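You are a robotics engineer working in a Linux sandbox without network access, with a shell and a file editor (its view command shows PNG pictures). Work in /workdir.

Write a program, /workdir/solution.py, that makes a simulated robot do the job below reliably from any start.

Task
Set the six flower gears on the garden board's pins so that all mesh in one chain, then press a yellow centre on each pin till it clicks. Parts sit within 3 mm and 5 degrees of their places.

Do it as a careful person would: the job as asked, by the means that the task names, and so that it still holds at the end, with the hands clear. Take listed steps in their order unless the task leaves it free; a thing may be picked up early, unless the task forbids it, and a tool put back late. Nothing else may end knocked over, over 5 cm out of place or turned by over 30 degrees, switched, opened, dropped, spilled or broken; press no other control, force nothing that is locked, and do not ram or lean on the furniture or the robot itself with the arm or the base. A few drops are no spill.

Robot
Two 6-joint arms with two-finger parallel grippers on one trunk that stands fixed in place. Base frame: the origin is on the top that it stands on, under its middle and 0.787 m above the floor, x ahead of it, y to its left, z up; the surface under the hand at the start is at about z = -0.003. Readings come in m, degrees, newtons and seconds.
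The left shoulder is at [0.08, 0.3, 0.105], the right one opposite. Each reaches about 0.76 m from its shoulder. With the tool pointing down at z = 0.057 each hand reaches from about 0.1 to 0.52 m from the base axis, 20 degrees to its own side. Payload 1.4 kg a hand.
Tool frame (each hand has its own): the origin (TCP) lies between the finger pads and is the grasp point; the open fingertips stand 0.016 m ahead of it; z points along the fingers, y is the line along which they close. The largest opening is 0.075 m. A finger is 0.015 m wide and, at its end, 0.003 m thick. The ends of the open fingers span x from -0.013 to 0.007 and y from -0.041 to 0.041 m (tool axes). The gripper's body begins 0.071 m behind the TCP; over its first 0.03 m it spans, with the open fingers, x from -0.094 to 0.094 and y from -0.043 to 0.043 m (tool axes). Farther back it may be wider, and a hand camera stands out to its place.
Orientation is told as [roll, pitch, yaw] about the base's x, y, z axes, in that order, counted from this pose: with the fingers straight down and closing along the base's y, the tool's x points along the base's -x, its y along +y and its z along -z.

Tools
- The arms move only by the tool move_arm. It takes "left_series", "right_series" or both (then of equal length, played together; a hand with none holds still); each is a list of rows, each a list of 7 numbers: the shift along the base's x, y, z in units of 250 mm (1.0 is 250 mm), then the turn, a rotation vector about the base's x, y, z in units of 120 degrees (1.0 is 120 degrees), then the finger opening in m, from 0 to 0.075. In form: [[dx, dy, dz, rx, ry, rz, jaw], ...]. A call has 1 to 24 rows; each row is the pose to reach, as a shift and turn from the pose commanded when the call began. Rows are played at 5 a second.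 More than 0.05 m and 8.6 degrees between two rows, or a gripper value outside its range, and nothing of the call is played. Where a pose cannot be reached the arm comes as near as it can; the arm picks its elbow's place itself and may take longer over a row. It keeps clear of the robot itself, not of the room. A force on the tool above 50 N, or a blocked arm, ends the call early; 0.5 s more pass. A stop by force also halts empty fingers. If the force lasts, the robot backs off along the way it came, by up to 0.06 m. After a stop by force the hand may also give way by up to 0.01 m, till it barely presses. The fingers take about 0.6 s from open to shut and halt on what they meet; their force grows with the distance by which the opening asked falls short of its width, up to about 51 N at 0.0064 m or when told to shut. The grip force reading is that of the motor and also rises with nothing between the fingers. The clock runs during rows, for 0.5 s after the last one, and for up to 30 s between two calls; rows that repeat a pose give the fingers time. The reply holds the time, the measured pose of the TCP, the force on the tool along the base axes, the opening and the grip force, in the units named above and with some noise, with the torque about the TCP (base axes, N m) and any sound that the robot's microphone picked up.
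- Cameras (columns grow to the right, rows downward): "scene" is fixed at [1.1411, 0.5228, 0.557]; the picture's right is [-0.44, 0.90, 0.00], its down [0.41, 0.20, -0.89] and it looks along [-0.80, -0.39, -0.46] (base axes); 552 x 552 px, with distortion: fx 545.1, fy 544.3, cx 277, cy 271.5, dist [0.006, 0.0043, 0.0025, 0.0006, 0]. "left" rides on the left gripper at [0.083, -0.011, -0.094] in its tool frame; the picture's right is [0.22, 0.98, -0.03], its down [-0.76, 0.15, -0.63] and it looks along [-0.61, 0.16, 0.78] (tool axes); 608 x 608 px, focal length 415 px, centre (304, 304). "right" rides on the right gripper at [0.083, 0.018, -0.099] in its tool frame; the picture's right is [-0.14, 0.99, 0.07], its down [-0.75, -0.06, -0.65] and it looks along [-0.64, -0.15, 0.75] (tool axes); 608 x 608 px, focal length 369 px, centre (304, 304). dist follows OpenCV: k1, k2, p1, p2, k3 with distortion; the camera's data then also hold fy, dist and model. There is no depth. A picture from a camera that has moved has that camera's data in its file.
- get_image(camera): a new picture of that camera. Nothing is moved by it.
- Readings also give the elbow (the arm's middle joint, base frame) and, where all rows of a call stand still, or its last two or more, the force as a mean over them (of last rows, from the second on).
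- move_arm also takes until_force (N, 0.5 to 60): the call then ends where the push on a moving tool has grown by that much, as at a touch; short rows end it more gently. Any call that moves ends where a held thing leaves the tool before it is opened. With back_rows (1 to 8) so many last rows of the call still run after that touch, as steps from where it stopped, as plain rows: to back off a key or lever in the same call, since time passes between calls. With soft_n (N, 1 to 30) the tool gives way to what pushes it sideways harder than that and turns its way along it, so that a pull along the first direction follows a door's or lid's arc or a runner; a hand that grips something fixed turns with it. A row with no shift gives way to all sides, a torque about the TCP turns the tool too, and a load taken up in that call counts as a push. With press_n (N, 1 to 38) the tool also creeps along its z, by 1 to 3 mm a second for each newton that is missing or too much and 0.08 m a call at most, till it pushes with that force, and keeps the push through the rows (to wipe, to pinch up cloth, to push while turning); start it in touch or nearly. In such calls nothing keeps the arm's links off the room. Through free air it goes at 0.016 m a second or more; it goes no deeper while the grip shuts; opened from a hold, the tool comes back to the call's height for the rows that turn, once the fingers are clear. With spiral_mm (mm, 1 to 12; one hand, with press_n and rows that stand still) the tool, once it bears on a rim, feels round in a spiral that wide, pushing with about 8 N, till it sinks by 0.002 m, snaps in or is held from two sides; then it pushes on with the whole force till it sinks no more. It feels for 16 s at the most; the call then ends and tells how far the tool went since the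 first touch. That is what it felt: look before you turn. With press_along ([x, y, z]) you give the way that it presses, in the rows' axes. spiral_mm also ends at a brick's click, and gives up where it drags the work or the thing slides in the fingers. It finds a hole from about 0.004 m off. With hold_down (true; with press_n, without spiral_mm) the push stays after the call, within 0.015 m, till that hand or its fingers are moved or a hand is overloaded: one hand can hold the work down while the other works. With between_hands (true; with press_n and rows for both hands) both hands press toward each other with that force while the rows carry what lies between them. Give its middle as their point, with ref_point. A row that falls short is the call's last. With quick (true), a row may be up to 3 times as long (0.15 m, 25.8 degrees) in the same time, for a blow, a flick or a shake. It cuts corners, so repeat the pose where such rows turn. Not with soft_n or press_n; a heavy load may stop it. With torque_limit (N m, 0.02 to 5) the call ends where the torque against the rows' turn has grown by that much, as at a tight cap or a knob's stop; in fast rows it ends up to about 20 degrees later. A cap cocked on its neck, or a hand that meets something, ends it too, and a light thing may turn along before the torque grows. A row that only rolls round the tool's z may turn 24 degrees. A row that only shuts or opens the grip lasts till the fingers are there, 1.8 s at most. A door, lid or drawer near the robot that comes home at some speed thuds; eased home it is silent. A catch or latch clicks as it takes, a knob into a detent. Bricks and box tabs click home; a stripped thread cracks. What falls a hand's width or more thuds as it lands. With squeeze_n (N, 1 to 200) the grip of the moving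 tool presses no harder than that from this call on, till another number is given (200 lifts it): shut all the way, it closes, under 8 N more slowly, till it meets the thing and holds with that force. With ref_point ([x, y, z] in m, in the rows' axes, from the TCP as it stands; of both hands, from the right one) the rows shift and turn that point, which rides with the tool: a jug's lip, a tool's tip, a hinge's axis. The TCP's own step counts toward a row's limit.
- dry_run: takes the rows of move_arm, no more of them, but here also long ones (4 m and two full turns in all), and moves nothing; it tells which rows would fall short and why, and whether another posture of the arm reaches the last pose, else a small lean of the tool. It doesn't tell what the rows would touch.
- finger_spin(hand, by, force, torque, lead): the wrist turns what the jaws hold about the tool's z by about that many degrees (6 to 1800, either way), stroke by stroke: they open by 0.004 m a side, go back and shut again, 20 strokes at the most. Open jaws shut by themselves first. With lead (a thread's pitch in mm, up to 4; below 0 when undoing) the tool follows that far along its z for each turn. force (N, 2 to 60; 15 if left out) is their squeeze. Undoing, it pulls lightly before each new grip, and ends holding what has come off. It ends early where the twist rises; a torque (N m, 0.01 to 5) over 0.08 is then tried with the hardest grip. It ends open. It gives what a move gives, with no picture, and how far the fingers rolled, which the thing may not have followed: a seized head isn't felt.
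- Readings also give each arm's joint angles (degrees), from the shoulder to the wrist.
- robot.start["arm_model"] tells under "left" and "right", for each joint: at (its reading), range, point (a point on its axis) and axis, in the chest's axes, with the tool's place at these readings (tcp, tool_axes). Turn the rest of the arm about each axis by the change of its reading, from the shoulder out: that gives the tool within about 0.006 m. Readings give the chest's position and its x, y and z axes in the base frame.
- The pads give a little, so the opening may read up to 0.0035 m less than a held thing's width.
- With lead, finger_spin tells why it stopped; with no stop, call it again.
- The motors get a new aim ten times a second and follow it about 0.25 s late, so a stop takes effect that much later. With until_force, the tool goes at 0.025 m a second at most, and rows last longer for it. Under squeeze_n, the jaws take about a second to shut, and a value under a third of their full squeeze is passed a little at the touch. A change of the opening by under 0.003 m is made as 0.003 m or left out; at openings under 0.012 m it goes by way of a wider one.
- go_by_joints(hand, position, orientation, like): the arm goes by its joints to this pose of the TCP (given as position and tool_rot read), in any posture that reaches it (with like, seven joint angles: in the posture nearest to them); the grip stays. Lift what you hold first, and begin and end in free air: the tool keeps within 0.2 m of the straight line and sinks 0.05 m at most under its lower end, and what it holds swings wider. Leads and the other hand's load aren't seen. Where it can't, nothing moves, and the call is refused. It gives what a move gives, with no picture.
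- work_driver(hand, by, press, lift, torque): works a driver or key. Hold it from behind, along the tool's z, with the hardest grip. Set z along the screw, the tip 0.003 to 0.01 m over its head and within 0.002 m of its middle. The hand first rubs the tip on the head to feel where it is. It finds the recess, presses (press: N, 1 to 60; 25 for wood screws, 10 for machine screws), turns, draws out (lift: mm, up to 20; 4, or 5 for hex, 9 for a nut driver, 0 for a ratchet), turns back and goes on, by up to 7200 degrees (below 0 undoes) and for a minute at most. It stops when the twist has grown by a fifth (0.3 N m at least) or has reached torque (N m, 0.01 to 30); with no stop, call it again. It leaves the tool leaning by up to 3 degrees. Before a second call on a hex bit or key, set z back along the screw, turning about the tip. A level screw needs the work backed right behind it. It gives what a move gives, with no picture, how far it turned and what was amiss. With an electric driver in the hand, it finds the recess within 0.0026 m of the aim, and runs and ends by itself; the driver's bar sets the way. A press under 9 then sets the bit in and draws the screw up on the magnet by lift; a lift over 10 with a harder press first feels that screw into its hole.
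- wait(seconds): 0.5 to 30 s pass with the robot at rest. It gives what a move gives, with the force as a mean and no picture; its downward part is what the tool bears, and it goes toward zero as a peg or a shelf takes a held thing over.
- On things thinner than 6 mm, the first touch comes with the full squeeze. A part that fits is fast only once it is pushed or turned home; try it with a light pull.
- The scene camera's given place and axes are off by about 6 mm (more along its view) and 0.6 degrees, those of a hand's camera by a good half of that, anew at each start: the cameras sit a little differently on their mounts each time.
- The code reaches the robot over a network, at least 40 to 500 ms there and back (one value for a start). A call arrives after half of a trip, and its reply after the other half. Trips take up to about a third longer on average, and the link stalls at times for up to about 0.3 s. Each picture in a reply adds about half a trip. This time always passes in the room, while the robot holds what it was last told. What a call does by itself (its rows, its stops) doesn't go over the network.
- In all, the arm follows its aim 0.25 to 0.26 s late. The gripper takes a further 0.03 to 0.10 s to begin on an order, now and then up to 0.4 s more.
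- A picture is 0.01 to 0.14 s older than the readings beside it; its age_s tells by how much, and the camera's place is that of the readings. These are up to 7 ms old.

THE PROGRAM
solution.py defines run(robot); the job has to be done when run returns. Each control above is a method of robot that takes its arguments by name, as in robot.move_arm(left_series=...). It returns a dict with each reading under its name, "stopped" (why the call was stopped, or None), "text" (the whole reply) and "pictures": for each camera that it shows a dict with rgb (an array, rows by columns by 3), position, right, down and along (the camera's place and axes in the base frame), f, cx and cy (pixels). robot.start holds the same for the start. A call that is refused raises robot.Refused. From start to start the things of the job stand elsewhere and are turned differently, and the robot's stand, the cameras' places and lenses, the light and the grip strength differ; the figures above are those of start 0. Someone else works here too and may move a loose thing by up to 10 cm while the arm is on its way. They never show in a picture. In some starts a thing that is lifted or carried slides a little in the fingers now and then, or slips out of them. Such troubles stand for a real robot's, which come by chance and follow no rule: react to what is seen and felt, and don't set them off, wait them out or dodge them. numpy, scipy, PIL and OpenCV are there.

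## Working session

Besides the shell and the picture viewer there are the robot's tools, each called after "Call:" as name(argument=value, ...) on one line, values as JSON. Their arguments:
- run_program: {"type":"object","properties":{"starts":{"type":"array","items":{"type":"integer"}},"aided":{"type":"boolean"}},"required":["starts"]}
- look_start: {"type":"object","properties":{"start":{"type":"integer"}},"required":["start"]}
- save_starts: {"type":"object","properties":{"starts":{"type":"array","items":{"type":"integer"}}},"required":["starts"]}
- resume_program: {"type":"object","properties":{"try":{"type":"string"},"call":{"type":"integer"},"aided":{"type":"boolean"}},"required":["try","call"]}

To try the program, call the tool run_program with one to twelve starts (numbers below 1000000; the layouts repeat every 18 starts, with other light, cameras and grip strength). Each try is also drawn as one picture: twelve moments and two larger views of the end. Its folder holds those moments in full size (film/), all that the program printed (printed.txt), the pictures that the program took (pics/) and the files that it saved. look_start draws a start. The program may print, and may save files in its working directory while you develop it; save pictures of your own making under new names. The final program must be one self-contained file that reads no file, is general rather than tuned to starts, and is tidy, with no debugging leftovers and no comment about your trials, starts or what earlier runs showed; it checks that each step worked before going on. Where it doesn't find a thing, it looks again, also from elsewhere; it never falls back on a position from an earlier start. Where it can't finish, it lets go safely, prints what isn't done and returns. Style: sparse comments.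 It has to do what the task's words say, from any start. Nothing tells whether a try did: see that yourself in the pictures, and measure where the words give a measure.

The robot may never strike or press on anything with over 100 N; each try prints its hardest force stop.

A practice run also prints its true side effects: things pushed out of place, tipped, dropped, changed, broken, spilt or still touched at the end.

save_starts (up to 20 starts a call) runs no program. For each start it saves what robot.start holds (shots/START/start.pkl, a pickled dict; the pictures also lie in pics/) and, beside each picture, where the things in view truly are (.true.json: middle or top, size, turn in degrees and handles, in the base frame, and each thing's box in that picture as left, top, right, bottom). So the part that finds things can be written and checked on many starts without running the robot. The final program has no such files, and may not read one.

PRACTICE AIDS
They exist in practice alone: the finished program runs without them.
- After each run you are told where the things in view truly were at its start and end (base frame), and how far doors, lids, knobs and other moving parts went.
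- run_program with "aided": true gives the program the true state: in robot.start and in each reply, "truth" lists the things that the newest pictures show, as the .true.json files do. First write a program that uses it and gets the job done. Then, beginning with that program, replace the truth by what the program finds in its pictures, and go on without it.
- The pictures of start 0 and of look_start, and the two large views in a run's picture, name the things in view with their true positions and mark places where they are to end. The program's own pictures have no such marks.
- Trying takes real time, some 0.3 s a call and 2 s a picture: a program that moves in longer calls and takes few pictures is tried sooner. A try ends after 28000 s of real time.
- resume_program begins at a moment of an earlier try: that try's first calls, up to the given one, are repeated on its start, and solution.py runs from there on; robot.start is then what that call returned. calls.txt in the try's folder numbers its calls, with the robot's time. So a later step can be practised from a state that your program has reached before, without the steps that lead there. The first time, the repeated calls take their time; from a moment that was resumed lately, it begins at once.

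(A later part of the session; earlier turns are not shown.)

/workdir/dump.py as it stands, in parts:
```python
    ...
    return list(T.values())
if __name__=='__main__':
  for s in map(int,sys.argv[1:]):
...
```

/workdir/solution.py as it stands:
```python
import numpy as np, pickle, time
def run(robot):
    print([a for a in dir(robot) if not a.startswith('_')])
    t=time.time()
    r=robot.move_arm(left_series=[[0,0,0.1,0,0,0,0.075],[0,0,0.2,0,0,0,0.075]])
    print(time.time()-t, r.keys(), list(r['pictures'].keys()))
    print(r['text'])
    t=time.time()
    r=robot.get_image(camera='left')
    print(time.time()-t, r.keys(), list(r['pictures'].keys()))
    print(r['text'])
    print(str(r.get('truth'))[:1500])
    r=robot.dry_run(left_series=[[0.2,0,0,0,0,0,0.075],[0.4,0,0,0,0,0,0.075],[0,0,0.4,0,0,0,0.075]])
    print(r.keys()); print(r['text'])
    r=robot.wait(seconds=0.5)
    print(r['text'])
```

Call:
run_program(starts=[0], aided=true)

```text
start 0: the program ran to its end; ended at 3 s after 4 calls; force stops 0; side effects: none; picture: runs/004_start0/film.png
truly, at the start (base frame, m): garden board middle [0.441, 0.056, 0.025], turned -7.0 degrees; red flower gear middle [0.512, 0.434, 0.018], turned -70.0 degrees; blue flower gear middle [0.408, -0.177, 0.016], turned 124.0 degrees; orange flower gear middle [0.366, -0.317, 0.012], turned -30.0 degrees; white flower gear middle [0.534, 0.325, 0.012], turned 171.0 degrees; pink flower gear middle [0.426, 0.392, 0.012], turned -128.0 degrees; purple flower gear middle [0.26, -0.286, 0.012], turned 81.0 degrees; flower centre middle [0.474, 0.529, 0.005], turned -89.0 degrees; flower centre middle [0.552, 0.186, 0.005], turned 139.0 degrees; flower centre middle [0.489, 0.334, 0.01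], turned 9.0 degrees; flower centre middle [0.328, -0.185, 0.01], turned -51.0 degrees; flower centre middle [0.283, -0.151, 0.01], turned 174.0 degrees; flower centre middle [0.255, -0.207, 0.01], turned -47.0 degrees; activity tray middle [0.32, -0.252, 0.002], turned -104.0 degrees; activity tray middle [0.486, 0.375, 0.002], turned -86.0 degrees; sequins tin middle [0.262, 0.574, 0.054], turned -4.0 degrees
truly, at the end (base frame, m): garden board middle [0.441, 0.056, 0.025], turned -7.0 degrees; red flower gear middle [0.512, 0.434, 0.018], turned -70.0 degrees; blue flower gear middle [0.408, -0.177, 0.016], turned 124.0 degrees; orange flower gear middle [0.366, -0.317, 0.012], turned -30.0 degrees; white flower gear middle [0.534, 0.325, 0.012], turned 171.0 degrees; pink flower gear middle [0.426, 0.392, 0.012], turned -128.0 degrees; purple flower gear middle [0.26, -0.286, 0.012], turned 81.0 degrees; flower centre middle [0.474, 0.529, 0.005], turned -89.0 degrees; flower centre middle [0.552, 0.186, 0.005], turned 139.0 degrees; flower centre middle [0.489, 0.334, 0.01], turned 9.0 degrees; flower centre middle [0.328, -0.185, 0.01], turned -51.0 degrees; flower centre middle [0.283, -0.151, 0.01], turned 174.0 degrees; flower centre middle [0.255, -0.207, 0.01], turned -47.0 degrees; activity tray middle [0.32, -0.252, 0.002], turned -104.0 degrees; activity tray middle [0.486, 0.375, 0.002], turned -86.0 degrees; sequins tin middle [0.262, 0.574, 0.054], turned -4.0 degrees
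': 0, 'foot_top_z': [-0.003, 0.053]}, {'name': 'red flower gear', 'centre': [0.512, 0.434, 0.018], 'size': [0.082, 0.082, 0.033], 'yaw': -70.0, 'tilt': 0, 'foot_top_z': [0.002, 0.034]}, {'name': 'blue flower gear', 'centre': [0.408, -0.177, 0.016], 'size': [0.054, 0.052, 0.02], 'yaw': 124.0, 'tilt': 9, 'foot_top_z': [0.0, 0.031]}, {'name': 'orange flower gear', 'centre': [0.366, -0.317, 0.012], 'size': [0.064, 0.064, 0.02], 'yaw': -30.0, 'tilt': 0, 'foot_top_z': [0.002, 0.022]}, {'name': 'white flower gear', 'centre': [0.534, 0.325, 0.012], 'size': [0.045, 0.045, 0.02], 'yaw': 171.0, 'tilt': 0, 'foot_top_z': [0.002, 0.022]}, {'name': 'pink flower gear', 'centre': [0.426, 0.392, 0.012], 'size': [0.058, 0.059, 0.02], 'yaw': -128.0, 'tilt': 0, 'foot_top_z': [0.002, 0.022]}, {'name': 'purple flower gear', 'centre': [0.26, -0.286, 0.012], 'size': [0.073, 0.072, 0.02], 'yaw': 81.0, 'tilt': 0, 'foot_top_z': [0.002, 0.022]}, {'name': 'flower centre', 'centre': [0.474, 0.529, 0.005], 'size': [0.02, 0.02, 0.016], 'yaw': -89.0, 'tilt': 0, 'foot_top_z': [-0.003, 0.013]}, {'name': 'flower centre', 'centre': [0.552, 0.186, 0.005], 'size': [0.02, 0.02, 0.016], 'yaw': 139.0, 'tilt': 0, 'foot_top_z': [-0.003, 0.013]}, {'name': 'flower centre', 'centre': [0.489, 0.334, 0.01], 'size': [0.02, 0.02, 0.016], 'yaw': 9.0, 'tilt': 0, 'foot_top_z': [0.002, 0.018]}, {'name': 'flower centre', 'cent
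dict_keys(['stopped', 'text', 'left hand would fall short', 'truth', 'pictures'])
left hand would fall short: row 1, 2, 3 (row 1: joint 4 at its end (1 is at the shoulder); short by 0.045 m and 0.0 degrees; no clear posture reaches the last pose from here; it does with the tool turned by [21.0, -21.0, 0.0] degrees about the base axes)
time: 2.5
left_position: [0.3951, 0.2955, 0.1493]
left_tool_rot: [-0.3, 0.9, 0.1]
left_contact_force: [-0.6, -0.6, 0.5]
left_mean force: [-1.32, -0.05, -0.4]
left_wrist_torque: [-0.01, 0.02, 0.04]
left_width: 0.0749
left_gripper_force: 0.0
left_joint angles: [0.5, 25.7, 0.0, 67.5, 87.6, 89.7, 0.6]
left_elbow: [0.1951, 0.299, 0.343]
right_position: [0.3968, -0.295, 0.1209]
right_tool_rot: [0.5, 1.8, 0.0]
right_contact_force: [-0.1, 0.4, 0.7]
right_mean force: [-0.17, 0.05, 0.04]
right_wrist_torque: [-0.01, -0.03, 0.0]
right_width: 0.0749
right_gripper_force: 0.1
right_joint angles: [0.5, 26.2, 0.0, 73.5, 82.0, 89.4, 0.5]
right_elbow: [0.197, -0.299, 0.342]
chest position: [0.0001, 0.0001, 0.1051]
chest axes: [[1.0, 0.0, 0.0], [0.0, 1.0, 0.0], [0.0, 0.0, 1.0]]
```

```bash
cd /workdir && ls -R runs/004_start0 | head -50; cut -c1-700 runs/004_start0/printed.txt | head -30; cat runs/004_start0/calls.txt; python3 dump.py $(seq 18 35) 50 51 | grep -v pyjama
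```

```text
runs/004_start0:
calls.txt
film
film.png
pics
printed.txt
solution.py

runs/004_start0/film:
00_0s.png
01_0s.png
02_0s.png
03_0s.png
04_0s.png
05_0s.png
06_3s.png
07_3s.png
08_3s.png
09_3s.png
10_3s.png
11_3s.png

runs/004_start0/pics:
000_left.json
000_left.png
000_right.json
000_right.png
000_scene.json
000_scene.png
002_left.json
002_left.png
['Refused', 'start']
0.854229211807251 dict_keys(['stopped', 'text', 'time', 'left_position', 'left_tool_rot', 'left_contact_force', 'left_wrist_torque', 'left_width', 'left_gripper_force', 'left_joint angles', 'left_elbow', 'left hand out of reach, approached as far as the arm can', 'right_position', 'right_tool_rot', 'right_contact_force', 'right_wrist_torque', 'right_width', 'right_gripper_force', 'right_joint angles', 'right_elbow', "left joints allow a turn about the tool's z of", 'chest position', 'chest axes', 'truth', 'pictures']) []
time: 1.0
left_position: [0.395, 0.2957, 0.1494]
left_tool_rot: [-0.3, 0.9, 0.1]
left_contact_force: [0.4, 0.0, 0.3]
left_wrist_torque: [0.0, 0.01, 0.02]
left_width: 0.0749
left_gripper_force: 0.1
left_joint angles: [0.5, 25.7, 0.0, 67.5, 87.7, 89.7, 0.6]
left_elbow: [0.1951, 0.299, 0.343]
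left hand out of reach, approached as far as the arm can: row 2 (row 2: joint 4 at its end (1 is at the shoulder); short by 0.017 m and 0.0 degrees)
right_position: [0.3968, -0.295, 0.1209]
right_tool_rot: [0.5, 1.8, 0.0]
right_contact_force: [-0.1, -0.3, -0.6]
right_wrist_torque: [0.0, 0.0, 0.0]
right_width: 0.0749
right_gripper_force: 0.0
right_joint angles: [0.5, 26.2, 0.0, 73.5, 82.0, 89.4, 0.5]
right_elbow: [0.197, -0.299, 0.342]
left joints allow a turn about the tool's z of: [120.0, -120.0]
chest position: [0.0001, 0.0001, 0.1051]
chest axes: [[1.0, 0.0, 0.0], [0.0, 1.0, 0.0], [0.0, 0.0, 1.0]]
0.6420745849609375 dict_keys(['stopped', 'text', 'taken', 'truth', 'pictures']) ['left']
taken
[{'name': 'garden board', 'centre': [0.441, 0.056, 0.025], 'size': [0.28, 0.159, 0.057], 'yaw': -7.0, 'tilt': 0, 'foot_top_z': [-0.003, 0.053]}, {'name': 'red flower gear', 'centre': [0.512, 0.434, 0.018], 'size': [0.082, 0.082, 0.033], 'yaw': -70.0, 'tilt': 0, 'foot_top_z': [0.002, 0.034]}, {'name': 'blue flower gear', 'centre': [0.408, -0.177, 0.016], 'size': [0.054, 0.052, 0.02], 'yaw': 124.0, 'tilt': 9, 'foot_top_z': [0.0, 0.031]}, {'name': 'orange flower gear', 'centre': [0.366, -0.317, 0.012], 'size': [0.064, 0.064, 0.02], 'yaw': -30.0, 'tilt': 0, 'foot_top_z': [0.002, 0.022]}, {'name': 'white flower gear', 'centre': [0.534, 0.325, 0.012], 'size': [0.045, 0.045, 0.02], 'yaw': 171.0, 't
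dict_keys(['stopped', 'text', 'left hand would fall short', 'truth', 'pictures'])
left hand would fall short: row 1, 2, 3 (row 1: joint 4 at its end (1 is at the shoulder); short by 0.045 m and 0.0 degrees; no clear posture reaches the last pose from here; it does with the tool turned by [21.0, -21.0, 0.0] degrees about the base axes)
time: 2.5
left_position: [0.3951, 0.2955, 0.1493]
1 1.0 s move_arm
2 1.1 s get_image
3 1.3 s dry_run
4 2.5 s wait
--- 18 [1.0896 0.6109 0.5488] 613.4 [(386.0, False), (416.9, False)] [0.3952, 0.2963, 0.1153] [0.3967, -0.2955, 0.1207] 0.1 0.0
   garden board [0.441, 0.056, 0.025] [0.28, 0.159, 0.057] -7.0 [-0.003, 0.053]
   red(0.51,0.43,d82) blu(0.41,-0.18,d54,t9) ora(0.37,-0.32,d64) whi(0.53,0.33,d45) pin(0.43,0.39,d58) pur(0.26,-0.29,d73) c(0.47,0.53) c(0.55,0.19) c(0.49,0.33) c(0.33,-0.18) c(0.28,-0.15) c(0.26,-0.21) sequins tin(0.26,0.57,h0.114)
--- 19 [0.7705 0.9617 0.3319] 669.6 [(379.5, False), (426.3, False)] [0.3977, 0.2958, 0.1187] [0.396, -0.2959, 0.1245] 0.0 0.1
   garden board [0.462, 0.067, 0.024] [0.277, 0.157, 0.055] -1.0 [-0.003, 0.052]
   red(0.45,0.44,d82) blu(0.53,-0.08,d54) ora(0.43,-0.29,d63) whi(0.42,0.31,d45) pin(0.36,0.44,d58) pur(0.32,-0.28,d72) c(0.43,0.36) c(0.34,0.56) c(0.32,0.34) c(0.36,-0.22) c(0.38,-0.17) c(0.33,-0.13) toothpaste tube(0.20,0.15,h0.14)
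--- 20 [0.883  0.8672 0.3361] 511.7 [(342.1, False), (364.6, False)] [0.2238, 0.5089, 0.127] [0.3999, -0.2956, 0.1268] 0.2 0.0
   garden board [0.25, 0.193, 0.026] [0.314, 0.178, 0.061] -92.0 [-0.005, 0.056]
   red(0.34,0.53,d93) blu(0.32,-0.05,d61,t7) ora(0.33,-0.20,d72) whi(0.37,0.44,d51) pin(0.24,0.52,d65) pur(0.22,-0.19,d82) c(0.25,0.44) c(0.22,0.66) c(0.18,0.43) c(0.43,0.11) c(0.32,-0.12) c(0.18,-0.12)
--- 21 [0.7492 0.9394 0.4198] 713.2 [(374.6, False), (413.5, False)] [0.2385, 0.4968, 0.1171] [0.3979, -0.2954, 0.12] 0.0 -0.1
   garden board [0.39, 0.228, 0.021] [0.285, 0.162, 0.054] 8.0 [-0.006, 0.048]
   red(0.38,0.55,d84) blu(0.28,0.51,d56) ora(0.41,-0.23,d65) whi(0.37,0.44,d46) pin(0.41,-0.10,d59) pur(0.29,-0.22,d75) c(0.45,0.41) c(0.28,0.41) c(0.31,0.45) c(0.33,-0.12) c(0.33,-0.01) c(0.29,-0.16) seeds tin(0.07,0.50,h0.114)
--- 22 [0.9982 0.462  0.3841] 561.3 [(348.7, False), (427.5, False)] [0.398, 0.296, 0.1083] [0.3981, -0.2961, 0.1316] 0.0 -0.3
   garden board [0.296, -0.028, 0.021] [0.318, 0.18, 0.057] 79.0 [-0.008, 0.049]
   red(0.21,-0.36,d94) blu(0.30,0.23,d62) ora(0.35,0.35,d72) whi(0.21,-0.23,d51) pin(0.30,-0.33,d66) pur(0.46,0.32,d83) c(0.23,-0.47) c(0.30,-0.27) c(0.35,-0.29) c(0.40,0.26) c(0.36,0.19) c(0.45,0.18) model tower(0.64,0.43,h0.17)
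--- 23 [0.2069 1.1539 0.4519] 650.9 [(363.8, False), (412.5, False)] [0.3932, 0.2957, 0.1155] [0.397, -0.2953, 0.12] 0.1 0.0
   garden board [0.245, 0.297, 0.023] [0.31, 0.176, 0.054] -70.0 [-0.004, 0.051]
   red(0.20,0.67,d91) blu(0.33,0.03,d60) ora(0.10,0.63,d71) whi(0.26,0.57,d50) pin(0.38,-0.04,d64) pur(0.28,-0.09,d81) c(0.17,0.58) c(0.13,0.57) c(0.24,0.51) c(0.28,0.00) c(0.25,0.03) c(0.24,-0.00)
--- 24 [ 0.9272 -0.6989  0.4128] 560.6 [(392.4, False), (403.2, False)] [0.3969, 0.2954, 0.1164] [0.396, -0.2964, 0.1219] 0.0 -0.1
   garden board [0.46, -0.055, 0.02] [0.314, 0.178, 0.06] -177.0 [-0.01, 0.05]
   red(0.41,0.36,d93,t6) blu(0.40,-0.31,d61) ora(0.39,-0.42,d72) whi(0.48,0.24,d51,t14) pin(0.28,0.31,d65) pur(0.29,-0.41,d82) c(0.33,0.23) c(0.29,0.18) c(0.30,0.21) c(0.33,-0.32) c(0.47,-0.33,t1) c(0.27,-0.32)
--- 25 [0.8778 0.6394 0.5481] 540.8 [(370.2, False), (384.3, False)] [0.3952, 0.2957, 0.1155] [0.3967, -0.2956, 0.1209] 0.0 -0.1
   garden board [0.386, 0.062, 0.026] [0.283, 0.16, 0.054] 7.0 [-0.002, 0.053]
   red(0.30,0.47,d83) blu(0.38,-0.14,d55) ora(0.42,-0.22,d64) whi(0.32,0.34,d46) pin(0.18,0.43,d59) pur(0.30,-0.29,d74) c(0.17,0.37) c(0.27,0.33) c(0.19,0.34) c(0.34,-0.21) c(0.33,-0.14) c(0.27,-0.20) seeds tin(0.56,0.40,h0.114)
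--- 26 [ 1.635  -0.2392  0.3742] 606.7 [(398.8, False), (347.2, False)] [0.3962, 0.2958, 0.1147] [0.397, -0.296, 0.1203] 0.1 0.2
   garden board [0.457, 0.129, 0.025] [0.291, 0.165, 0.055] 173.0 [-0.002, 0.052]
   red(0.59,0.53,d86) blu(0.47,-0.14,d57) ora(0.43,-0.24,d66) whi(0.58,0.43,d47) pin(0.45,0.53,d60) pur(0.31,-0.22,d76) c(0.49,0.39) c(0.53,0.36) c(0.47,0.43) c(0.41,-0.13) c(0.41,-0.07) c(0.32,-0.16) shampoo bottle(0.22,0.12,h0.17)
--- 27 [1.2048 0.3151 0.3489] 463.3 [(395.6, False), (408.6, False)] [0.3928, 0.2957, 0.1152] [0.3982, -0.2957, 0.1196] 0.1 -0.2
   garden board [0.432, 0.104, 0.027] [0.299, 0.17, 0.058] -11.0 [-0.003, 0.056]
   red(0.45,0.47,d88) blu(0.31,0.54,d58) ora(0.39,-0.22,d68) whi(0.42,0.36,d48) pin(0.41,-0.11,d62) pur(0.29,-0.19,d78) c(0.35,0.43) c(0.27,0.41) c(0.27,0.47) c(0.30,-0.13) c(0.34,-0.15) c(0.33,-0.09)
--- 28 [1.398  0.6523 0.6226] 721.1 [(340.3, False), (363.9, False)] [0.3972, 0.2956, 0.1149] [0.3972, -0.2961, 0.1199] 0.0 0.9
   garden board [0.449, 0.168, 0.023] [0.293, 0.166, 0.057] -171.0 [-0.006, 0.051]
   red(0.27,-0.20,d86) blu(0.38,-0.09,d57) ora(0.38,-0.21,d67) whi(0.48,0.33,d47,t12) pin(0.36,0.53,d61) pur(0.48,0.48,d77) c(0.35,0.43) c(0.42,0.39) c(0.30,0.39) c(0.34,-0.14) c(0.26,-0.13) c(0.25,-0.05)
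--- 29 [0.0968 0.9369 0.3808] 759.9 [(341.1, False), (367.9, False)] [0.3926, 0.2957, 0.1165] [0.3967, -0.2959, 0.1211] 0.0 -0.1
   garden board [0.44, -0.002, 0.024] [0.306, 0.173, 0.054] -150.0 [-0.003, 0.051]
   red(0.40,0.35,d90) blu(0.50,-0.20,d60) ora(0.47,-0.37,d70) whi(0.39,0.23,d49) pin(0.24,0.37,d64) pur(0.35,-0.38,d80) c(0.26,0.26) c(0.47,0.16) c(0.32,0.45) c(0.41,-0.27) c(0.40,-0.22) c(0.34,-0.22) seeds tin(0.59,0.25,h0.114)
--- 30 [0.3707 1.3589 0.6573] 745.0 [(351.3, False), (425.2, False)] [0.3963, 0.2958, 0.1147] [0.3969, -0.2956, 0.1202] 0.0 -0.2
   garden board [0.265, 0.125, 0.02] [0.293, 0.166, 0.056] -85.0 [-0.008, 0.048]
   red(0.31,0.50,d86) blu(0.33,-0.15,d57) ora(0.36,-0.26,d67) whi(0.34,0.35,d47,t12) pin(0.18,0.50,d61) pur(0.25,-0.27,d76) c(0.38,0.60) c(0.23,0.45) c(0.25,0.35) c(0.26,-0.16) c(0.39,-0.04) c(0.24,-0.06)
--- 31 [-0.3765  0.7145  0.5163] 611.0 [(352.1, False), (387.6, False)] [0.396, 0.296, 0.1152] [0.3967, -0.2954, 0.1201] 0.0 -0.1
   garden board [0.358, 0.031, 0.024] [0.306, 0.173, 0.058] -162.0 [-0.005, 0.053]
   red(0.36,0.36,d90) blu(0.42,-0.17,d60) ora(0.40,-0.30,d70) whi(0.33,0.28,d49) pin(0.26,0.41,d63) pur(0.28,-0.30,d80) c(0.32,0.53) c(0.40,0.28) c(0.25,0.32) c(0.28,-0.20) c(0.32,-0.17) c(0.27,-0.15)
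--- 32 [1.1087 0.806  0.4565] 650.5 [(337.7, False), (367.3, False)] [0.2234, 0.508, 0.1148] [0.3973, -0.2959, 0.1203] 0.0 0.1
   garden board [0.479, 0.185, 0.028] [0.287, 0.162, 0.059] 161.0 [-0.001, 0.058]
   red(0.56,0.56,d84) blu(0.43,0.59,d56) ora(0.36,-0.21,d65) whi(0.53,0.44,d46) pin(0.41,-0.11,d59) pur(0.25,-0.16,d75) c(0.58,0.65) c(0.50,0.60) c(0.49,0.47) c(0.37,0.03) c(0.30,-0.05) c(0.32,0.04)
--- 33 [1.4151 1.0118 0.4919] 708.3 [(347.5, False), (337.6, False)] [0.2106, 0.5184, 0.1182] [0.396, -0.2963, 0.1241] 0.2 -0.4
   garden board [0.482, 0.242, 0.023] [0.285, 0.161, 0.061] -8.0 [-0.007, 0.054]
   red(0.54,0.66,d84) blu(0.42,-0.01,d55) ora(0.43,-0.12,d65) whi(0.55,0.52,d46) pin(0.43,0.67,d59) pur(0.33,-0.10,d74) c(0.46,0.56) c(0.48,0.59) c(0.53,0.42) c(0.28,-0.01) c(0.51,0.07) c(0.30,0.04)
--- 34 [ 0.983  -0.5726  0.3894] 508.4 [(372.1, False), (368.7, False)] [0.3968, 0.2961, 0.1146] [0.3969, -0.2963, 0.1199] 0.1 -0.1
   garden board [0.397, 0.096, 0.027] [0.323, 0.183, 0.058] -7.0 [-0.002, 0.056]
   red(0.32,0.41,d95) blu(0.20,0.39,d63) ora(0.47,-0.32,d74) whi(0.36,0.54,d52) pin(0.43,-0.20,d67) pur(0.37,-0.34,d84) c(0.34,0.31) c(0.29,0.24) c(0.27,0.33) c(0.31,-0.16) c(0.54,-0.28) c(0.37,-0.19) seeds tin(0.51,0.40,h0.114)
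--- 35 [0.2261 1.0019 0.3156] 737.6 [(385.4, False), (341.2, False)] [0.3968, 0.2954, 0.115] [0.3973, -0.2964, 0.1201] -0.1 -0.2
   garden board [0.377, 0.067, 0.021] [0.309, 0.175, 0.058] 16.0 [-0.008, 0.05]
   red(0.32,0.42,d91) blu(0.38,-0.15,d60,t8) ora(0.39,-0.30,d70) whi(0.36,0.31,d50) pin(0.21,0.47,d64,t8) pur(0.27,-0.30,d81) c(0.24,0.34) c(0.21,0.31) c(0.29,0.33) c(0.26,-0.21) c(0.29,-0.17) c(0.24,-0.17)
--- 50 [0.9753 1.264  0.7142] 737.6 [(352.4, False), (384.9, False)] [0.2235, 0.5083, 0.1149] [0.3974, -0.2958, 0.12] 0.0 0.1
   garden board [0.479, 0.185, 0.028] [0.287, 0.162, 0.059] 161.0 [-0.001, 0.058]
   red(0.56,0.56,d84) blu(0.43,0.59,d56) ora(0.36,-0.21,d65) whi(0.53,0.44,d46) pin(0.41,-0.11,d59) pur(0.25,-0.16,d75) c(0.58,0.65) c(0.50,0.60) c(0.49,0.47) c(0.37,0.03) c(0.30,-0.05) c(0.32,0.04)
--- 51 [1.2172 0.698  0.4088] 477.8 [(417.8, False), (394.4, False)] [0.2107, 0.5184, 0.1183] [0.396, -0.2963, 0.124] 0.2 -0.4
   garden board [0.482, 0.242, 0.023] [0.285, 0.161, 0.061] -8.0 [-0.007, 0.054]
   red(0.54,0.66,d84) blu(0.42,-0.01,d55) ora(0.43,-0.12,d65) whi(0.55,0.52,d46) pin(0.43,0.67,d59) pur(0.33,-0.10,d74) c(0.46,0.56) c(0.48,0.59) c(0.53,0.42) c(0.28,-0.01) c(0.51,0.07) c(0.30,0.04)
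```

```bash
cd /workdir && mkdir -p src && cat > src/kin.py <<'E'
import math
import numpy as np
import cv2
from scipy.spatial.transform import Rotation

UP = np.array([0.0, 0.0, 1.0])
FINGERS_DOWN = np.diag([-1.0, 1.0, -1.0])
RAD = math.pi / 180


def unit(v):
    return np.asarray(v, float) / (np.linalg.norm(v) + 1e-12)


def rot(v):
    return cv2.Rodrigues(np.asarray(v, float))[0]


def rotvec(R):
    return Rotation.from_matrix(R).as_rotvec()


def frame(R=None, p=(0, 0, 0)):
    T = np.eye(4)
    if R is not None:
        T[:3, :3] = R
    T[:3, 3] = p
    return T


def inv(T):
    return frame(T[:3, :3].T, -T[:3, :3].T @ T[:3, 3])


def apply(T, p):
    return np.asarray(p, float) @ T[:3, :3].T + T[:3, 3]


def tool_axes(yaw, lean):
    """Fingers down, leaning outward by lean, facing yaw (degrees)."""
    return rot(UP * yaw * RAD) @ rot([0, -lean * RAD, 0]) @ FINGERS_DOWN


class Chain:
    JOINTS = [0, 1, 3, 4, 5, 6]

    def __init__(self, model, chest):
        self.at = np.array(model["at"])[self.JOINTS]
        self.range = np.array(model["range"])[self.JOINTS]
        self.point = np.array(model["point"])[self.JOINTS] + chest
        self.axis = np.array([unit(model["axis"][j]) for j in self.JOINTS])
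        u, _, vt = np.linalg.svd(np.array(model["tool_axes"]).T)
        self.tool = frame(u @ vt, np.array(model["tcp"]) + chest)
        self.foot = self.point[0, :2]

    def links(self, q):
        T, out = np.eye(4), []
        for a, p, d in zip(self.axis, self.point, (q - self.at) * RAD):
            R = rot(a * d)
            T = T @ frame(R, p - R @ p)
            out.append(T)
        return out

    def forward(self, q):
        links = self.links(q)
        T = links[-1] @ self.tool
        axes = np.array([L[:3, :3] @ a for L, a in zip(links, self.axis)])
        points = np.array([apply(L, p) for L, p in zip(links, self.point)])
        return T, np.hstack([np.cross(axes, T[:3, 3] - points), axes]).T

    def solve(self, T, q=None):
        q = self.at.copy() if q is None else np.array(q, float)
        weight = np.array([1, 1, 1, 0.2, 0.2, 0.2])
        for _ in range(40):
            now, J = self.forward(q)
            e = np.r_[T[:3, 3] - now[:3, 3], rotvec(T[:3, :3] @ now[:3, :3].T)] * weight
            if np.linalg.norm(e) < 1e-4:
                return q
            J = J * weight[:, None]
            step = J.T @ np.linalg.solve(J @ J.T + 1e-5 * np.eye(6), e) / RAD
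            step *= min(1.0, 25 / (np.abs(step).max() + 1e-9))
            new = np.clip(q + step, self.range[:, 0], self.range[:, 1])
            if np.abs(new - q).max() < 1e-3:
                break
            q = new
        return None
E
cat > t1.py <<'E'
import sys; sys.path.insert(0,'src')
from kin import *
import pickle
d=pickle.load(open('shots/0/start.pkl','rb'))
c=Chain(d['arm_model']['left'],np.array(d['chest position']))
print(c.tool, Rotation.from_euler('xyz',d['left_tool_rot'],degrees=True).as_matrix()@FINGERS_DOWN)
d2=pickle.load(open('shots/15/start.pkl','rb'))
print(c.forward(np.array(d2['left_joint angles'])[c.JOINTS])[0], d2['left_position'])
print('lean range (margins: elbow>20, wrist<84)')
for z in (0.01,0.04,0.07,0.1,0.13,0.16,0.2,0.25,0.3):
    row=[]
    for r in np.arange(0.12,0.7,0.04):
        ok=[]
        for lean in range(-30,71,2):
            q=c.solve(frame(tool_axes(0,lean),[0.06+r,0.3,z]))
            if q is not None and q[2]>20 and q[3]<84 and q[2]<160: ok.append(lean)
        row.append(f"{r:.2f}:{min(ok)}..{max(ok)}" if ok else f"{r:.2f}:--")
    print(z,' '.join(row))
E
python3 t1.py
```

```text
[[-0.99969928 -0.00250451 -0.02439434  0.3953    ]
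 [-0.0023947   0.99998687 -0.00452978  0.2963    ]
 [ 0.02440536 -0.00447    -0.99969215  0.1155    ]
 [ 0.          0.          0.          1.        ]] [[-0.99969997 -0.00187323 -0.02442267]
 [-0.00174481  0.99998455 -0.0052786 ]
 [ 0.02443218 -0.0052344  -0.99968779]]
[[-0.99998444 -0.00361828 -0.00424481  0.21057506]
 [-0.00366451  0.99993352  0.01093323  0.51864122]
 [ 0.00420497  0.01094861 -0.99993122  0.11803975]
 [ 0.          0.          0.          1.        ]] [0.2106, 0.5183, 0.118]
lean range (margins: elbow>20, wrist<84)
0.01 0.12:-30..22 0.16:-30..28 0.20:-30..34 0.24:-30..40 0.28:-30..46 0.32:-24..54 0.36:-16..64 0.40:-10..70 0.44:-4..70 0.48:4..70 0.52:12..70 0.56:22..70 0.60:32..70 0.64:40..70 0.68:50..70
0.04 0.12:-30..38 0.16:-30..38 0.20:-30..42 0.24:-30..46 0.28:-24..52 0.32:-18..58 0.36:-12..66 0.40:-6..70 0.44:0..70 0.48:6..70 0.52:16..70 0.56:24..70 0.60:34..70 0.64:42..70 0.68:52..70
0.07 0.12:-30..50 0.16:-30..50 0.20:-28..50 0.24:-24..54 0.28:-18..58 0.32:-14..64 0.36:-8..70 0.40:-2..70 0.44:2..70 0.48:10..70 0.52:18..70 0.56:26..70 0.60:36..70 0.64:44..70 0.68:54..70
0.1 0.12:-22..54 0.16:-20..62 0.20:-18..60 0.24:-16..60 0.28:-12..64 0.32:-8..68 0.36:-4..70 0.40:2..70 0.44:6..70 0.48:14..70 0.52:22..70 0.56:30..70 0.60:38..70 0.64:46..70 0.68:56..70
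0.13 0.12:-4..58 0.16:-8..66 0.20:-8..70 0.24:-8..68 0.28:-6..70 0.32:-2..70 0.36:2..70 0.40:6..70 0.44:12..70 0.48:18..70 0.52:24..70 0.56:34..70 0.60:42..70 0.64:50..70 0.68:60..70
0.16 0.12:10..64 0.16:4..70 0.20:0..70 0.24:0..70 0.28:2..70 0.32:4..70 0.36:8..70 0.40:10..70 0.44:16..70 0.48:22..70 0.52:28..70 0.56:36..70 0.60:44..70 0.64:54..70 0.68:62..70
0.2 0.12:24..70 0.16:16..70 0.20:12..70 0.24:10..70 0.28:10..70 0.32:12..70 0.36:14..70 0.40:18..70 0.44:22..70 0.48:28..70 0.52:34..70 0.56:42..70 0.60:50..70 0.64:58..70 0.68:66..70
0.25 0.12:38..70 0.16:30..70 0.20:26..70 0.24:22..70 0.28:22..70 0.32:22..70 0.36:24..70 0.40:26..70 0.44:30..70 0.48:36..70 0.52:42..70 0.56:50..70 0.60:56..70 0.64:64..70 0.68:--
0.3 0.12:48..70 0.16:42..70 0.20:36..70 0.24:34..70 0.28:32..70 0.32:32..70 0.36:34..70 0.40:36..70 0.44:40..70 0.48:44..70 0.52:50..70 0.56:58..70 0.60:64..70 0.64:-- 0.68:--
```

```bash
cd /workdir && cat > src/probe_base.py <<'E'

import pickle
class Arm:
    def __init__(s, robot, side):
        s.robot, s.side = robot, side
        s.chain = Chain(robot.start["arm_model"][side], np.array(robot.start["chest position"]))
        s.jaw = 0.075
        s.log=[]
        s.note(robot.start)
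    def note(s, r):
        s.r=r
        s.T = frame(Rotation.from_euler('xyz', r[s.side+'_tool_rot'], degrees=True).as_matrix() @ FINGERS_DOWN, r[s.side+'_position'])
        s.q = np.array(r[s.side+'_joint angles'])[Chain.JOINTS]
        s.width = r[s.side+'_width']; s.force=np.array(r[s.side+'_contact_force'])
        return r
    def shift(s, d, w=(0,0,0), jaw=None, step=0.03, hold=0, **kw):
        if jaw is not None: s.jaw=jaw
        d=np.asarray(d,float); w=np.asarray(w,float)
        n = max(1, math.ceil(np.linalg.norm(d)/step), math.ceil(np.linalg.norm(w)/RAD/7))
        n=min(n,24-hold)
        rows=[[*map(float,d*k/n/0.25), *map(float,w*k/n/RAD/120), s.jaw] for k in range(1,n+1)]
        rows+= [rows[-1]]*hold
        r=s.note(s.robot.move_arm(**{s.side+'_series':rows}, **kw))
        extra={k:v for k,v in r.items() if not (k.startswith('left_') or k.startswith('right_') or k.startswith('chest') or k in('text','time','truth','pictures') or 'allow a turn' in k) and v is not None}
        if extra: print('   extra',extra)
        return r
    def goto(s, T, **kw):
        return s.shift(T[:3,3]-s.T[:3,3], rotvec(T[:3,:3]@s.T[:3,:3].T), **kw)
    def pose(s, p, lean, dyaw=0):
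        yaw=math.degrees(math.atan2(p[1]-s.chain.foot[1], p[0]-s.chain.foot[0]))
        return frame(tool_axes(yaw+dyaw,lean),p)
    def look(s, tag='', cam=None):
        r=s.robot.get_image(camera=cam or s.side)
        s.log.append(dict(tag=tag,pic=r['pictures'][cam or s.side],T=s.T.copy(),q=s.q.copy(),width=s.width,truth=r.get('truth'),side=s.side))
        return s.log[-1]
def find(r,name):
    return [t for t in r['truth'] if t['name'].startswith(name)]
E
cat > src/probe1.py <<'E'
def run(robot):
    L=Arm(robot,'left'); R=Arm(robot,'right')
    b=np.array(find(robot.start,'garden')[0]['centre'])
    def go(A,p,lean,dyaw=0,tag=None,**kw):
        T=A.pose(p,lean,dyaw)
        A.goto(T,**kw)
        print(tag,'err',np.round((A.T[:3,3]-T[:3,3])*1000,1),np.round(rotvec(A.T[:3,:3]@T[:3,:3].T)/RAD,1),A.force)
        if tag: A.look(tag)
    u=unit(np.r_[b[:2]-L.chain.foot,0]); v=np.cross(UP,u)
    b0=np.r_[b[:2],0]
    go(L,b0+UP*0.16,3,0,'b')
    go(L,b0+UP*0.16+u*0.05,3,60,'b')
    go(L,b0+UP*0.16+u*0.05,3,-60,'b')
    go(L,b0+UP*0.13+u*0.08,-5,0,'b')
    go(L,b0+UP*0.09+u*0.08,-12,0,'b')
    go(L,b0+UP*0.09+u*0.04,0,0,'b')
    go(L,b0+UP*0.09+u*0.08,25,0,'b')
    go(L,b0+UP*0.09+u*0.12,40,0,'b')
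    go(L,b0+UP*0.12+u*0.04,0,0)
    for n in ('red','white','pink'):
        g=np.array(find(robot.start,n)[0]['centre']); g[2]=0
        u=unit(np.r_[g[:2]-L.chain.foot,0])
        go(L,g+UP*0.10,0,0)
        go(L,g+UP*0.07+u*0.035,-12,0,n)
        go(L,g+UP*0.07+u*0.0,0,0,n)
        go(L,g+UP*0.07+u*0.0,35,0,n)
    go(L,g+UP*0.10,0,0)
    for j in (0.04,0.02,0.0):
        L.shift([0,0,0],jaw=j); L.look('jaw')
        print(L.width)
    # step response
    for ax in range(3):
        for sgn in (1,-1):
            p0=L.T[:3,3].copy()
            o=[]
            for k in range(8):
                L.shift(np.eye(3)[ax]*0.001*sgn)
                o.append(np.round((L.T[:3,3]-p0)*1000,1).tolist())
            print(ax,sgn,o,L.force)
    L.shift([0,0,0],jaw=0.02)
    L.goto(frame(tool_axes(0,0),[0.4,0.03,0.13]))
    R.goto(frame(tool_axes(90,40),[0.4,-0.04,0.10]))
    R.look('finger')
    L.goto(frame(tool_axes(-90,0),[0.4,0.03,0.13]))
    R.look('finger')
    pickle.dump(L.log+R.log,open('log.pkl','wb'))
E
cat src/kin.py src/probe_base.py src/probe1.py > solution.py
```

```text
(no output)
```

Call:
run_program(starts=[2], aided=true)

```text
start 2: the program ran to its end; ended at 89 s after 99 calls; force stops 0; side effects: none; picture: runs/005_start2/film.png
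truly, at the start (base frame, m): garden board middle [0.25, 0.193, 0.026], turned -92.0 degrees; red flower gear middle [0.342, 0.527, 0.018], turned 104.0 degrees; blue flower gear middle [0.323, -0.05, 0.014], turned 125.0 degrees; orange flower gear middle [0.333, -0.199, 0.011], turned -17.0 degrees; white flower gear middle [0.366, 0.439, 0.011], turned 72.0 degrees; pink flower gear middle [0.239, 0.52, 0.011], turned -91.0 degrees; purple flower gear middle [0.217, -0.192, 0.011], turned 94.0 degrees; flower centre middle [0.249, 0.443, 0.009], turned -177.0 degrees; flower centre middle [0.222, 0.661, 0.004], turned 164.0 degrees; flower centre middle [0.177, 0.429, 0.009], turned 136.0 degrees; flower centre middle [0.429, 0.108, 0.004], turned 111.0 degrees; flower centre middle [0.324, -0.122, 0.009], turned 118.0 degrees; flower centre middle [0.182, -0.115, 0.009], turned 96.0 degrees; activity tray middle [0.284, 0.491, 0.001], turned -92.0 degrees; activity tray middle [0.27, -0.142, 0.001], turned -91.0 degrees; purple pyjama top middle [0.397, -0.513, -0.003], its own corners (two of the hem, then the upper outer ends) [[0.14, -0.328, -0.003], [0.136, -0.692, -0.002], [0.521, -0.789, -0.002], [0.527, -0.24, -0.002]], the middle of its top edge [0.621, -0.515, -0.003], 100% lying open
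truly, at the end (base frame, m): garden board middle [0.31, 0.185, 0.026], turned -99.0 degrees; red flower gear middle [0.342, 0.527, 0.018], turned 104.0 degrees; blue flower gear middle [0.323, -0.05, 0.014], turned 125.0 degrees; orange flower gear middle [0.333, -0.199, 0.011], turned -17.0 degrees; white flower gear middle [0.366, 0.439, 0.011], turned 72.0 degrees; pink flower gear middle [0.239, 0.52, 0.011], turned -91.0 degrees; purple flower gear middle [0.217, -0.192, 0.011], turned 94.0 degrees; flower centre middle [0.249, 0.443, 0.009], turned -177.0 degrees; flower centre middle [0.222, 0.661, 0.004], turned 164.0 degrees; flower centre middle [0.177, 0.429, 0.009], turned 136.0 degrees; flower centre middle [0.429, 0.108, 0.004], turned 111.0 degrees; flower centre middle [0.324, -0.122, 0.009], turned 118.0 degrees; flower centre middle [0.182, -0.115, 0.009], turned 96.0 degrees; activity tray middle [0.27, -0.142, 0.001], turned -91.0 degrees; activity tray middle [0.284, 0.491, 0.001], turned -92.0 degrees
 [-1.4  1.1  1.2] [-0.6 -0.4 -0.3] [-1.3  0.2 -0.1]
None err [ 0.8 -1.5  2.7] [ 0.6 -0.1 -0.1] [-1.  -1.1 -1. ]
   extra {'left hand out of reach, approached as far as the arm can': 'row 2 (row 2: joint 4 at its end (1 is at the shoulder); short by 0.021 m and 6.0 degrees)'}
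red err [-12.1 -10.9  15.6] [ 3.8 -4.3  0. ] [-0.8 -0.1  0.2]
red err [ 2.8  1.3 -5.6] [-0.6  0.9 -0.1] [2.4 2.3 0.6]
red err [-1.7 -1.   1.5] [-0.3  0.  -0.3] [ 1.9  0.7 -0.3]
None err [-2.3  0.7  2. ] [ 0.4 -0.8  0.4] [-2.  -0.6  0.2]
   extra {'left hand out of reach, approached as far as the arm can': 'row 2 (row 2: joint 4 at its end (1 is at the shoulder); short by 0.005 m and 1.0 degrees)'}
white err [-3.6 -1.5  2.5] [ 0.7 -1.5  0.1] [-3.9 -1.1 -0.2]
white err [ 2.   0.8 -3.8] [-0.3  0.5  0. ] [ 1.6  1.5 -0.4]
white err [-0.2 -1.3  0.5] [-0.1  0.6 -0.3] [ 1.4  0.9 -0.1]
None err [-0.5 -4.   1.1] [ 0.6 -0.9  0.2] [-0.1 -0.7 -1. ]
pink err [-0.1  1.3  2. ] [0.3 0.  0. ] [-2.2 -2.8 -0.3]
pink err [ 2.2  3.  -3.2] [-0.4  0.7 -0.1] [1.3 0.7 0.5]
pink err [-1.5 -0.8  1.8] [ 0.1  0.  -0.2] [1.1 1.  1.3]
None err [-1.1 -2.  -0.2] [ 0.2 -0.7  0.4] [-0.5 -1.9 -0.8]
0.04
0.0201
0.0
0 1 [[0.7, 0.1, 0.2], [1.5, 0.2, 0.4], [2.0, -0.1, 0.4], [3.2, 0.6, 0.1], [3.9, 1.2, 0.5], [5.8, 1.3, 0.6], [6.1, 1.1, 0.4], [7.6, 0.6, -0.3]] [-0.8 -1.1 -0.6]
0 -1 [[-0.1, 0.1, 0.1], [-0.5, 0.3, 0.1], [-1.0, 0.8, 0.1], [-1.0, 0.8, 0.1], [-1.2, 0.7, 0.0], [-2.2, 1.2, -0.3], [-3.7, 0.9, -1.0], [-4.5, 1.4, -1.3]] [0.  0.1 1.3]
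1 1 [[-0.7, 0.7, 0.1], [-0.7, 0.7, 0.0], [-0.7, 0.7, 0.0], [-1.7, 1.3, -0.2], [-1.5, 2.2, 0.5], [-1.5, 2.2, 0.5], [-1.7, 4.0, 0.9], [-1.2, 5.3, 1.3]] [-0.4 -1.  -0.3]
1 -1 [[-0.1, 0.0, 0.1], [0.2, -0.2, 0.1], [0.4, -0.4, 0.1], [1.0, -0.9, 0.0], [0.8, -1.6, -0.5], [-0.9, -2.8, -1.7], [-1.0, -4.0, -2.1], [-1.2, -4.6, -1.9]] [ 1.3  0.8 -0.3]
2 1 [[-0.2, 0.0, 0.2], [0.0, -0.7, 0.3], [-0.8, -1.2, 0.3], [-0.6, -1.5, 1.3], [-0.9, -1.6, 2.1], [-0.8, -2.1, 2.8], [-0.9, -2.3, 3.2], [-0.9, -2.3, 3.2]] [-0.4  0.1 -1.3]
2 -1 [[0.0, 0.0, 0.0], [0.3, 0.3, 0.1], [0.4, 0.5, 0.1], [0.2, 0.7, 0.0], [0.2, 1.3, -0.1], [0.8, 1.6, -0.3], [1.0, 1.6, -1.3], [1.0, 1.6, -1.3]] [ 0.8  0.5 -0.5]
   extra {'left hand out of reach, approached as far as the arm can': 'row 17 (row 17: joint 4 at its end (1 is at the shoulder); short by 0.019 m and 2.0 degrees)'}
   extra {'left hand out of reach, approached as far as the arm can': 'row 2 (row 2: joint 4 at its end (1 is at the shoulder); short by 0.005 m and 7.0 degrees)'}
```

```bash
cd /workdir && ls runs/005_start2 && head -14 runs/005_start2/printed.txt && cat > mont.py <<'E'
import sys,glob,numpy as np,cv2
def mont(ims,out,cols=3,size=None,labels=None):
    o=[]
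    for i,im in enumerate(ims):
        im=np.ascontiguousarray(im).copy()
        if im.ndim==2: im=np.dstack([im]*3)
        if size: im=cv2.resize(im,(size,int(size*im.shape[0]/im.shape[1])),interpolation=cv2.INTER_AREA if size<im.shape[1] else cv2.INTER_CUBIC)
        if labels:
            cv2.putText(im,str(labels[i]),(4,16),0,0.5,(0,0,0),3); cv2.putText(im,str(labels[i]),(4,16),0,0.5,(255,255,0),1)
        o.append(im)
    h=max(i.shape[0] for i in o); w=max(i.shape[1] for i in o)
    o=[cv2.copyMakeBorder(i,0,h-i.shape[0],0,w-i.shape[1],cv2.BORDER_CONSTANT) for i in o]
    while len(o)%cols: o.append(np.zeros_like(o[0]))
    cv2.imwrite(out,np.vstack([np.hstack(o[i:i+cols]) for i in range(0,len(o),cols)])[:,:,::-1])
if __name__=='__main__':
    out,cols,size=sys.argv[1],int(sys.argv[2]),int(sys.argv[3])
    fs=sys.argv[4:]
    mont([cv2.imread(f)[:,:,::-1] for f in fs],out,cols,size,[f.split('/')[-1][:-4] for f in fs])
E
python3 mont.py v/a.png 3 608 $(ls runs/005_start2/pics/*left.png | head -9)
```

```text
calls.txt
film
film.png
log.pkl
pics
printed.txt
solution.py
b err [-1.7  1.4 -0.8] [-0.3  0.1  0.1] [-1.2  0.2 -1.4]
b err [-0.1 -2.4  1.1] [-0.   0.2 -0.8] [-0.4 -0.4 -0.3]
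b err [ 4.8  0.9 -1.9] [ 0.  -0.3  1.2] [ 0.6 -0.1  1. ]
b err [-4.7  0.   1.5] [-0.5 -0.1 -1.1] [-2.   0.8 -0.9]
b err [ 0.3 -1.4  2.4] [-0.1 -0.3  0.2] [-0.6  0.   0.6]
b err [ 2.3 -1.1 -3.7] [0.6 0.6 0.3] [ 0.7 -1.4  0.2]
b err [-0.4  1.8  2. ] [ 0.2 -0.   0.2] [ 0.8 -0.5  1.2]
b err [-0.2  0.6 -2.4] [-0.   0.1 -0.1] [0.9 0.1 1.2]
None err [-1.4  1.1  1.2] [-0.6 -0.4 -0.3] [-1.3  0.2 -0.1]
None err [ 0.8 -1.5  2.7] [ 0.6 -0.1 -0.1] [-1.  -1.1 -1. ]
   extra {'left hand out of reach, approached as far as the arm can': 'row 2 (row 2: joint 4 at its end (1 is at the shoulder); short by 0.021 m and 6.0 degrees)'}
red err [-12.1 -10.9  15.6] [ 3.8 -4.3  0. ] [-0.8 -0.1  0.2]
red err [ 2.8  1.3 -5.6] [-0.6  0.9 -0.1] [2.4 2.3 0.6]
red err [-1.7 -1.   1.5] [-0.3  0.  -0.3] [ 1.9  0.7 -0.3]
```

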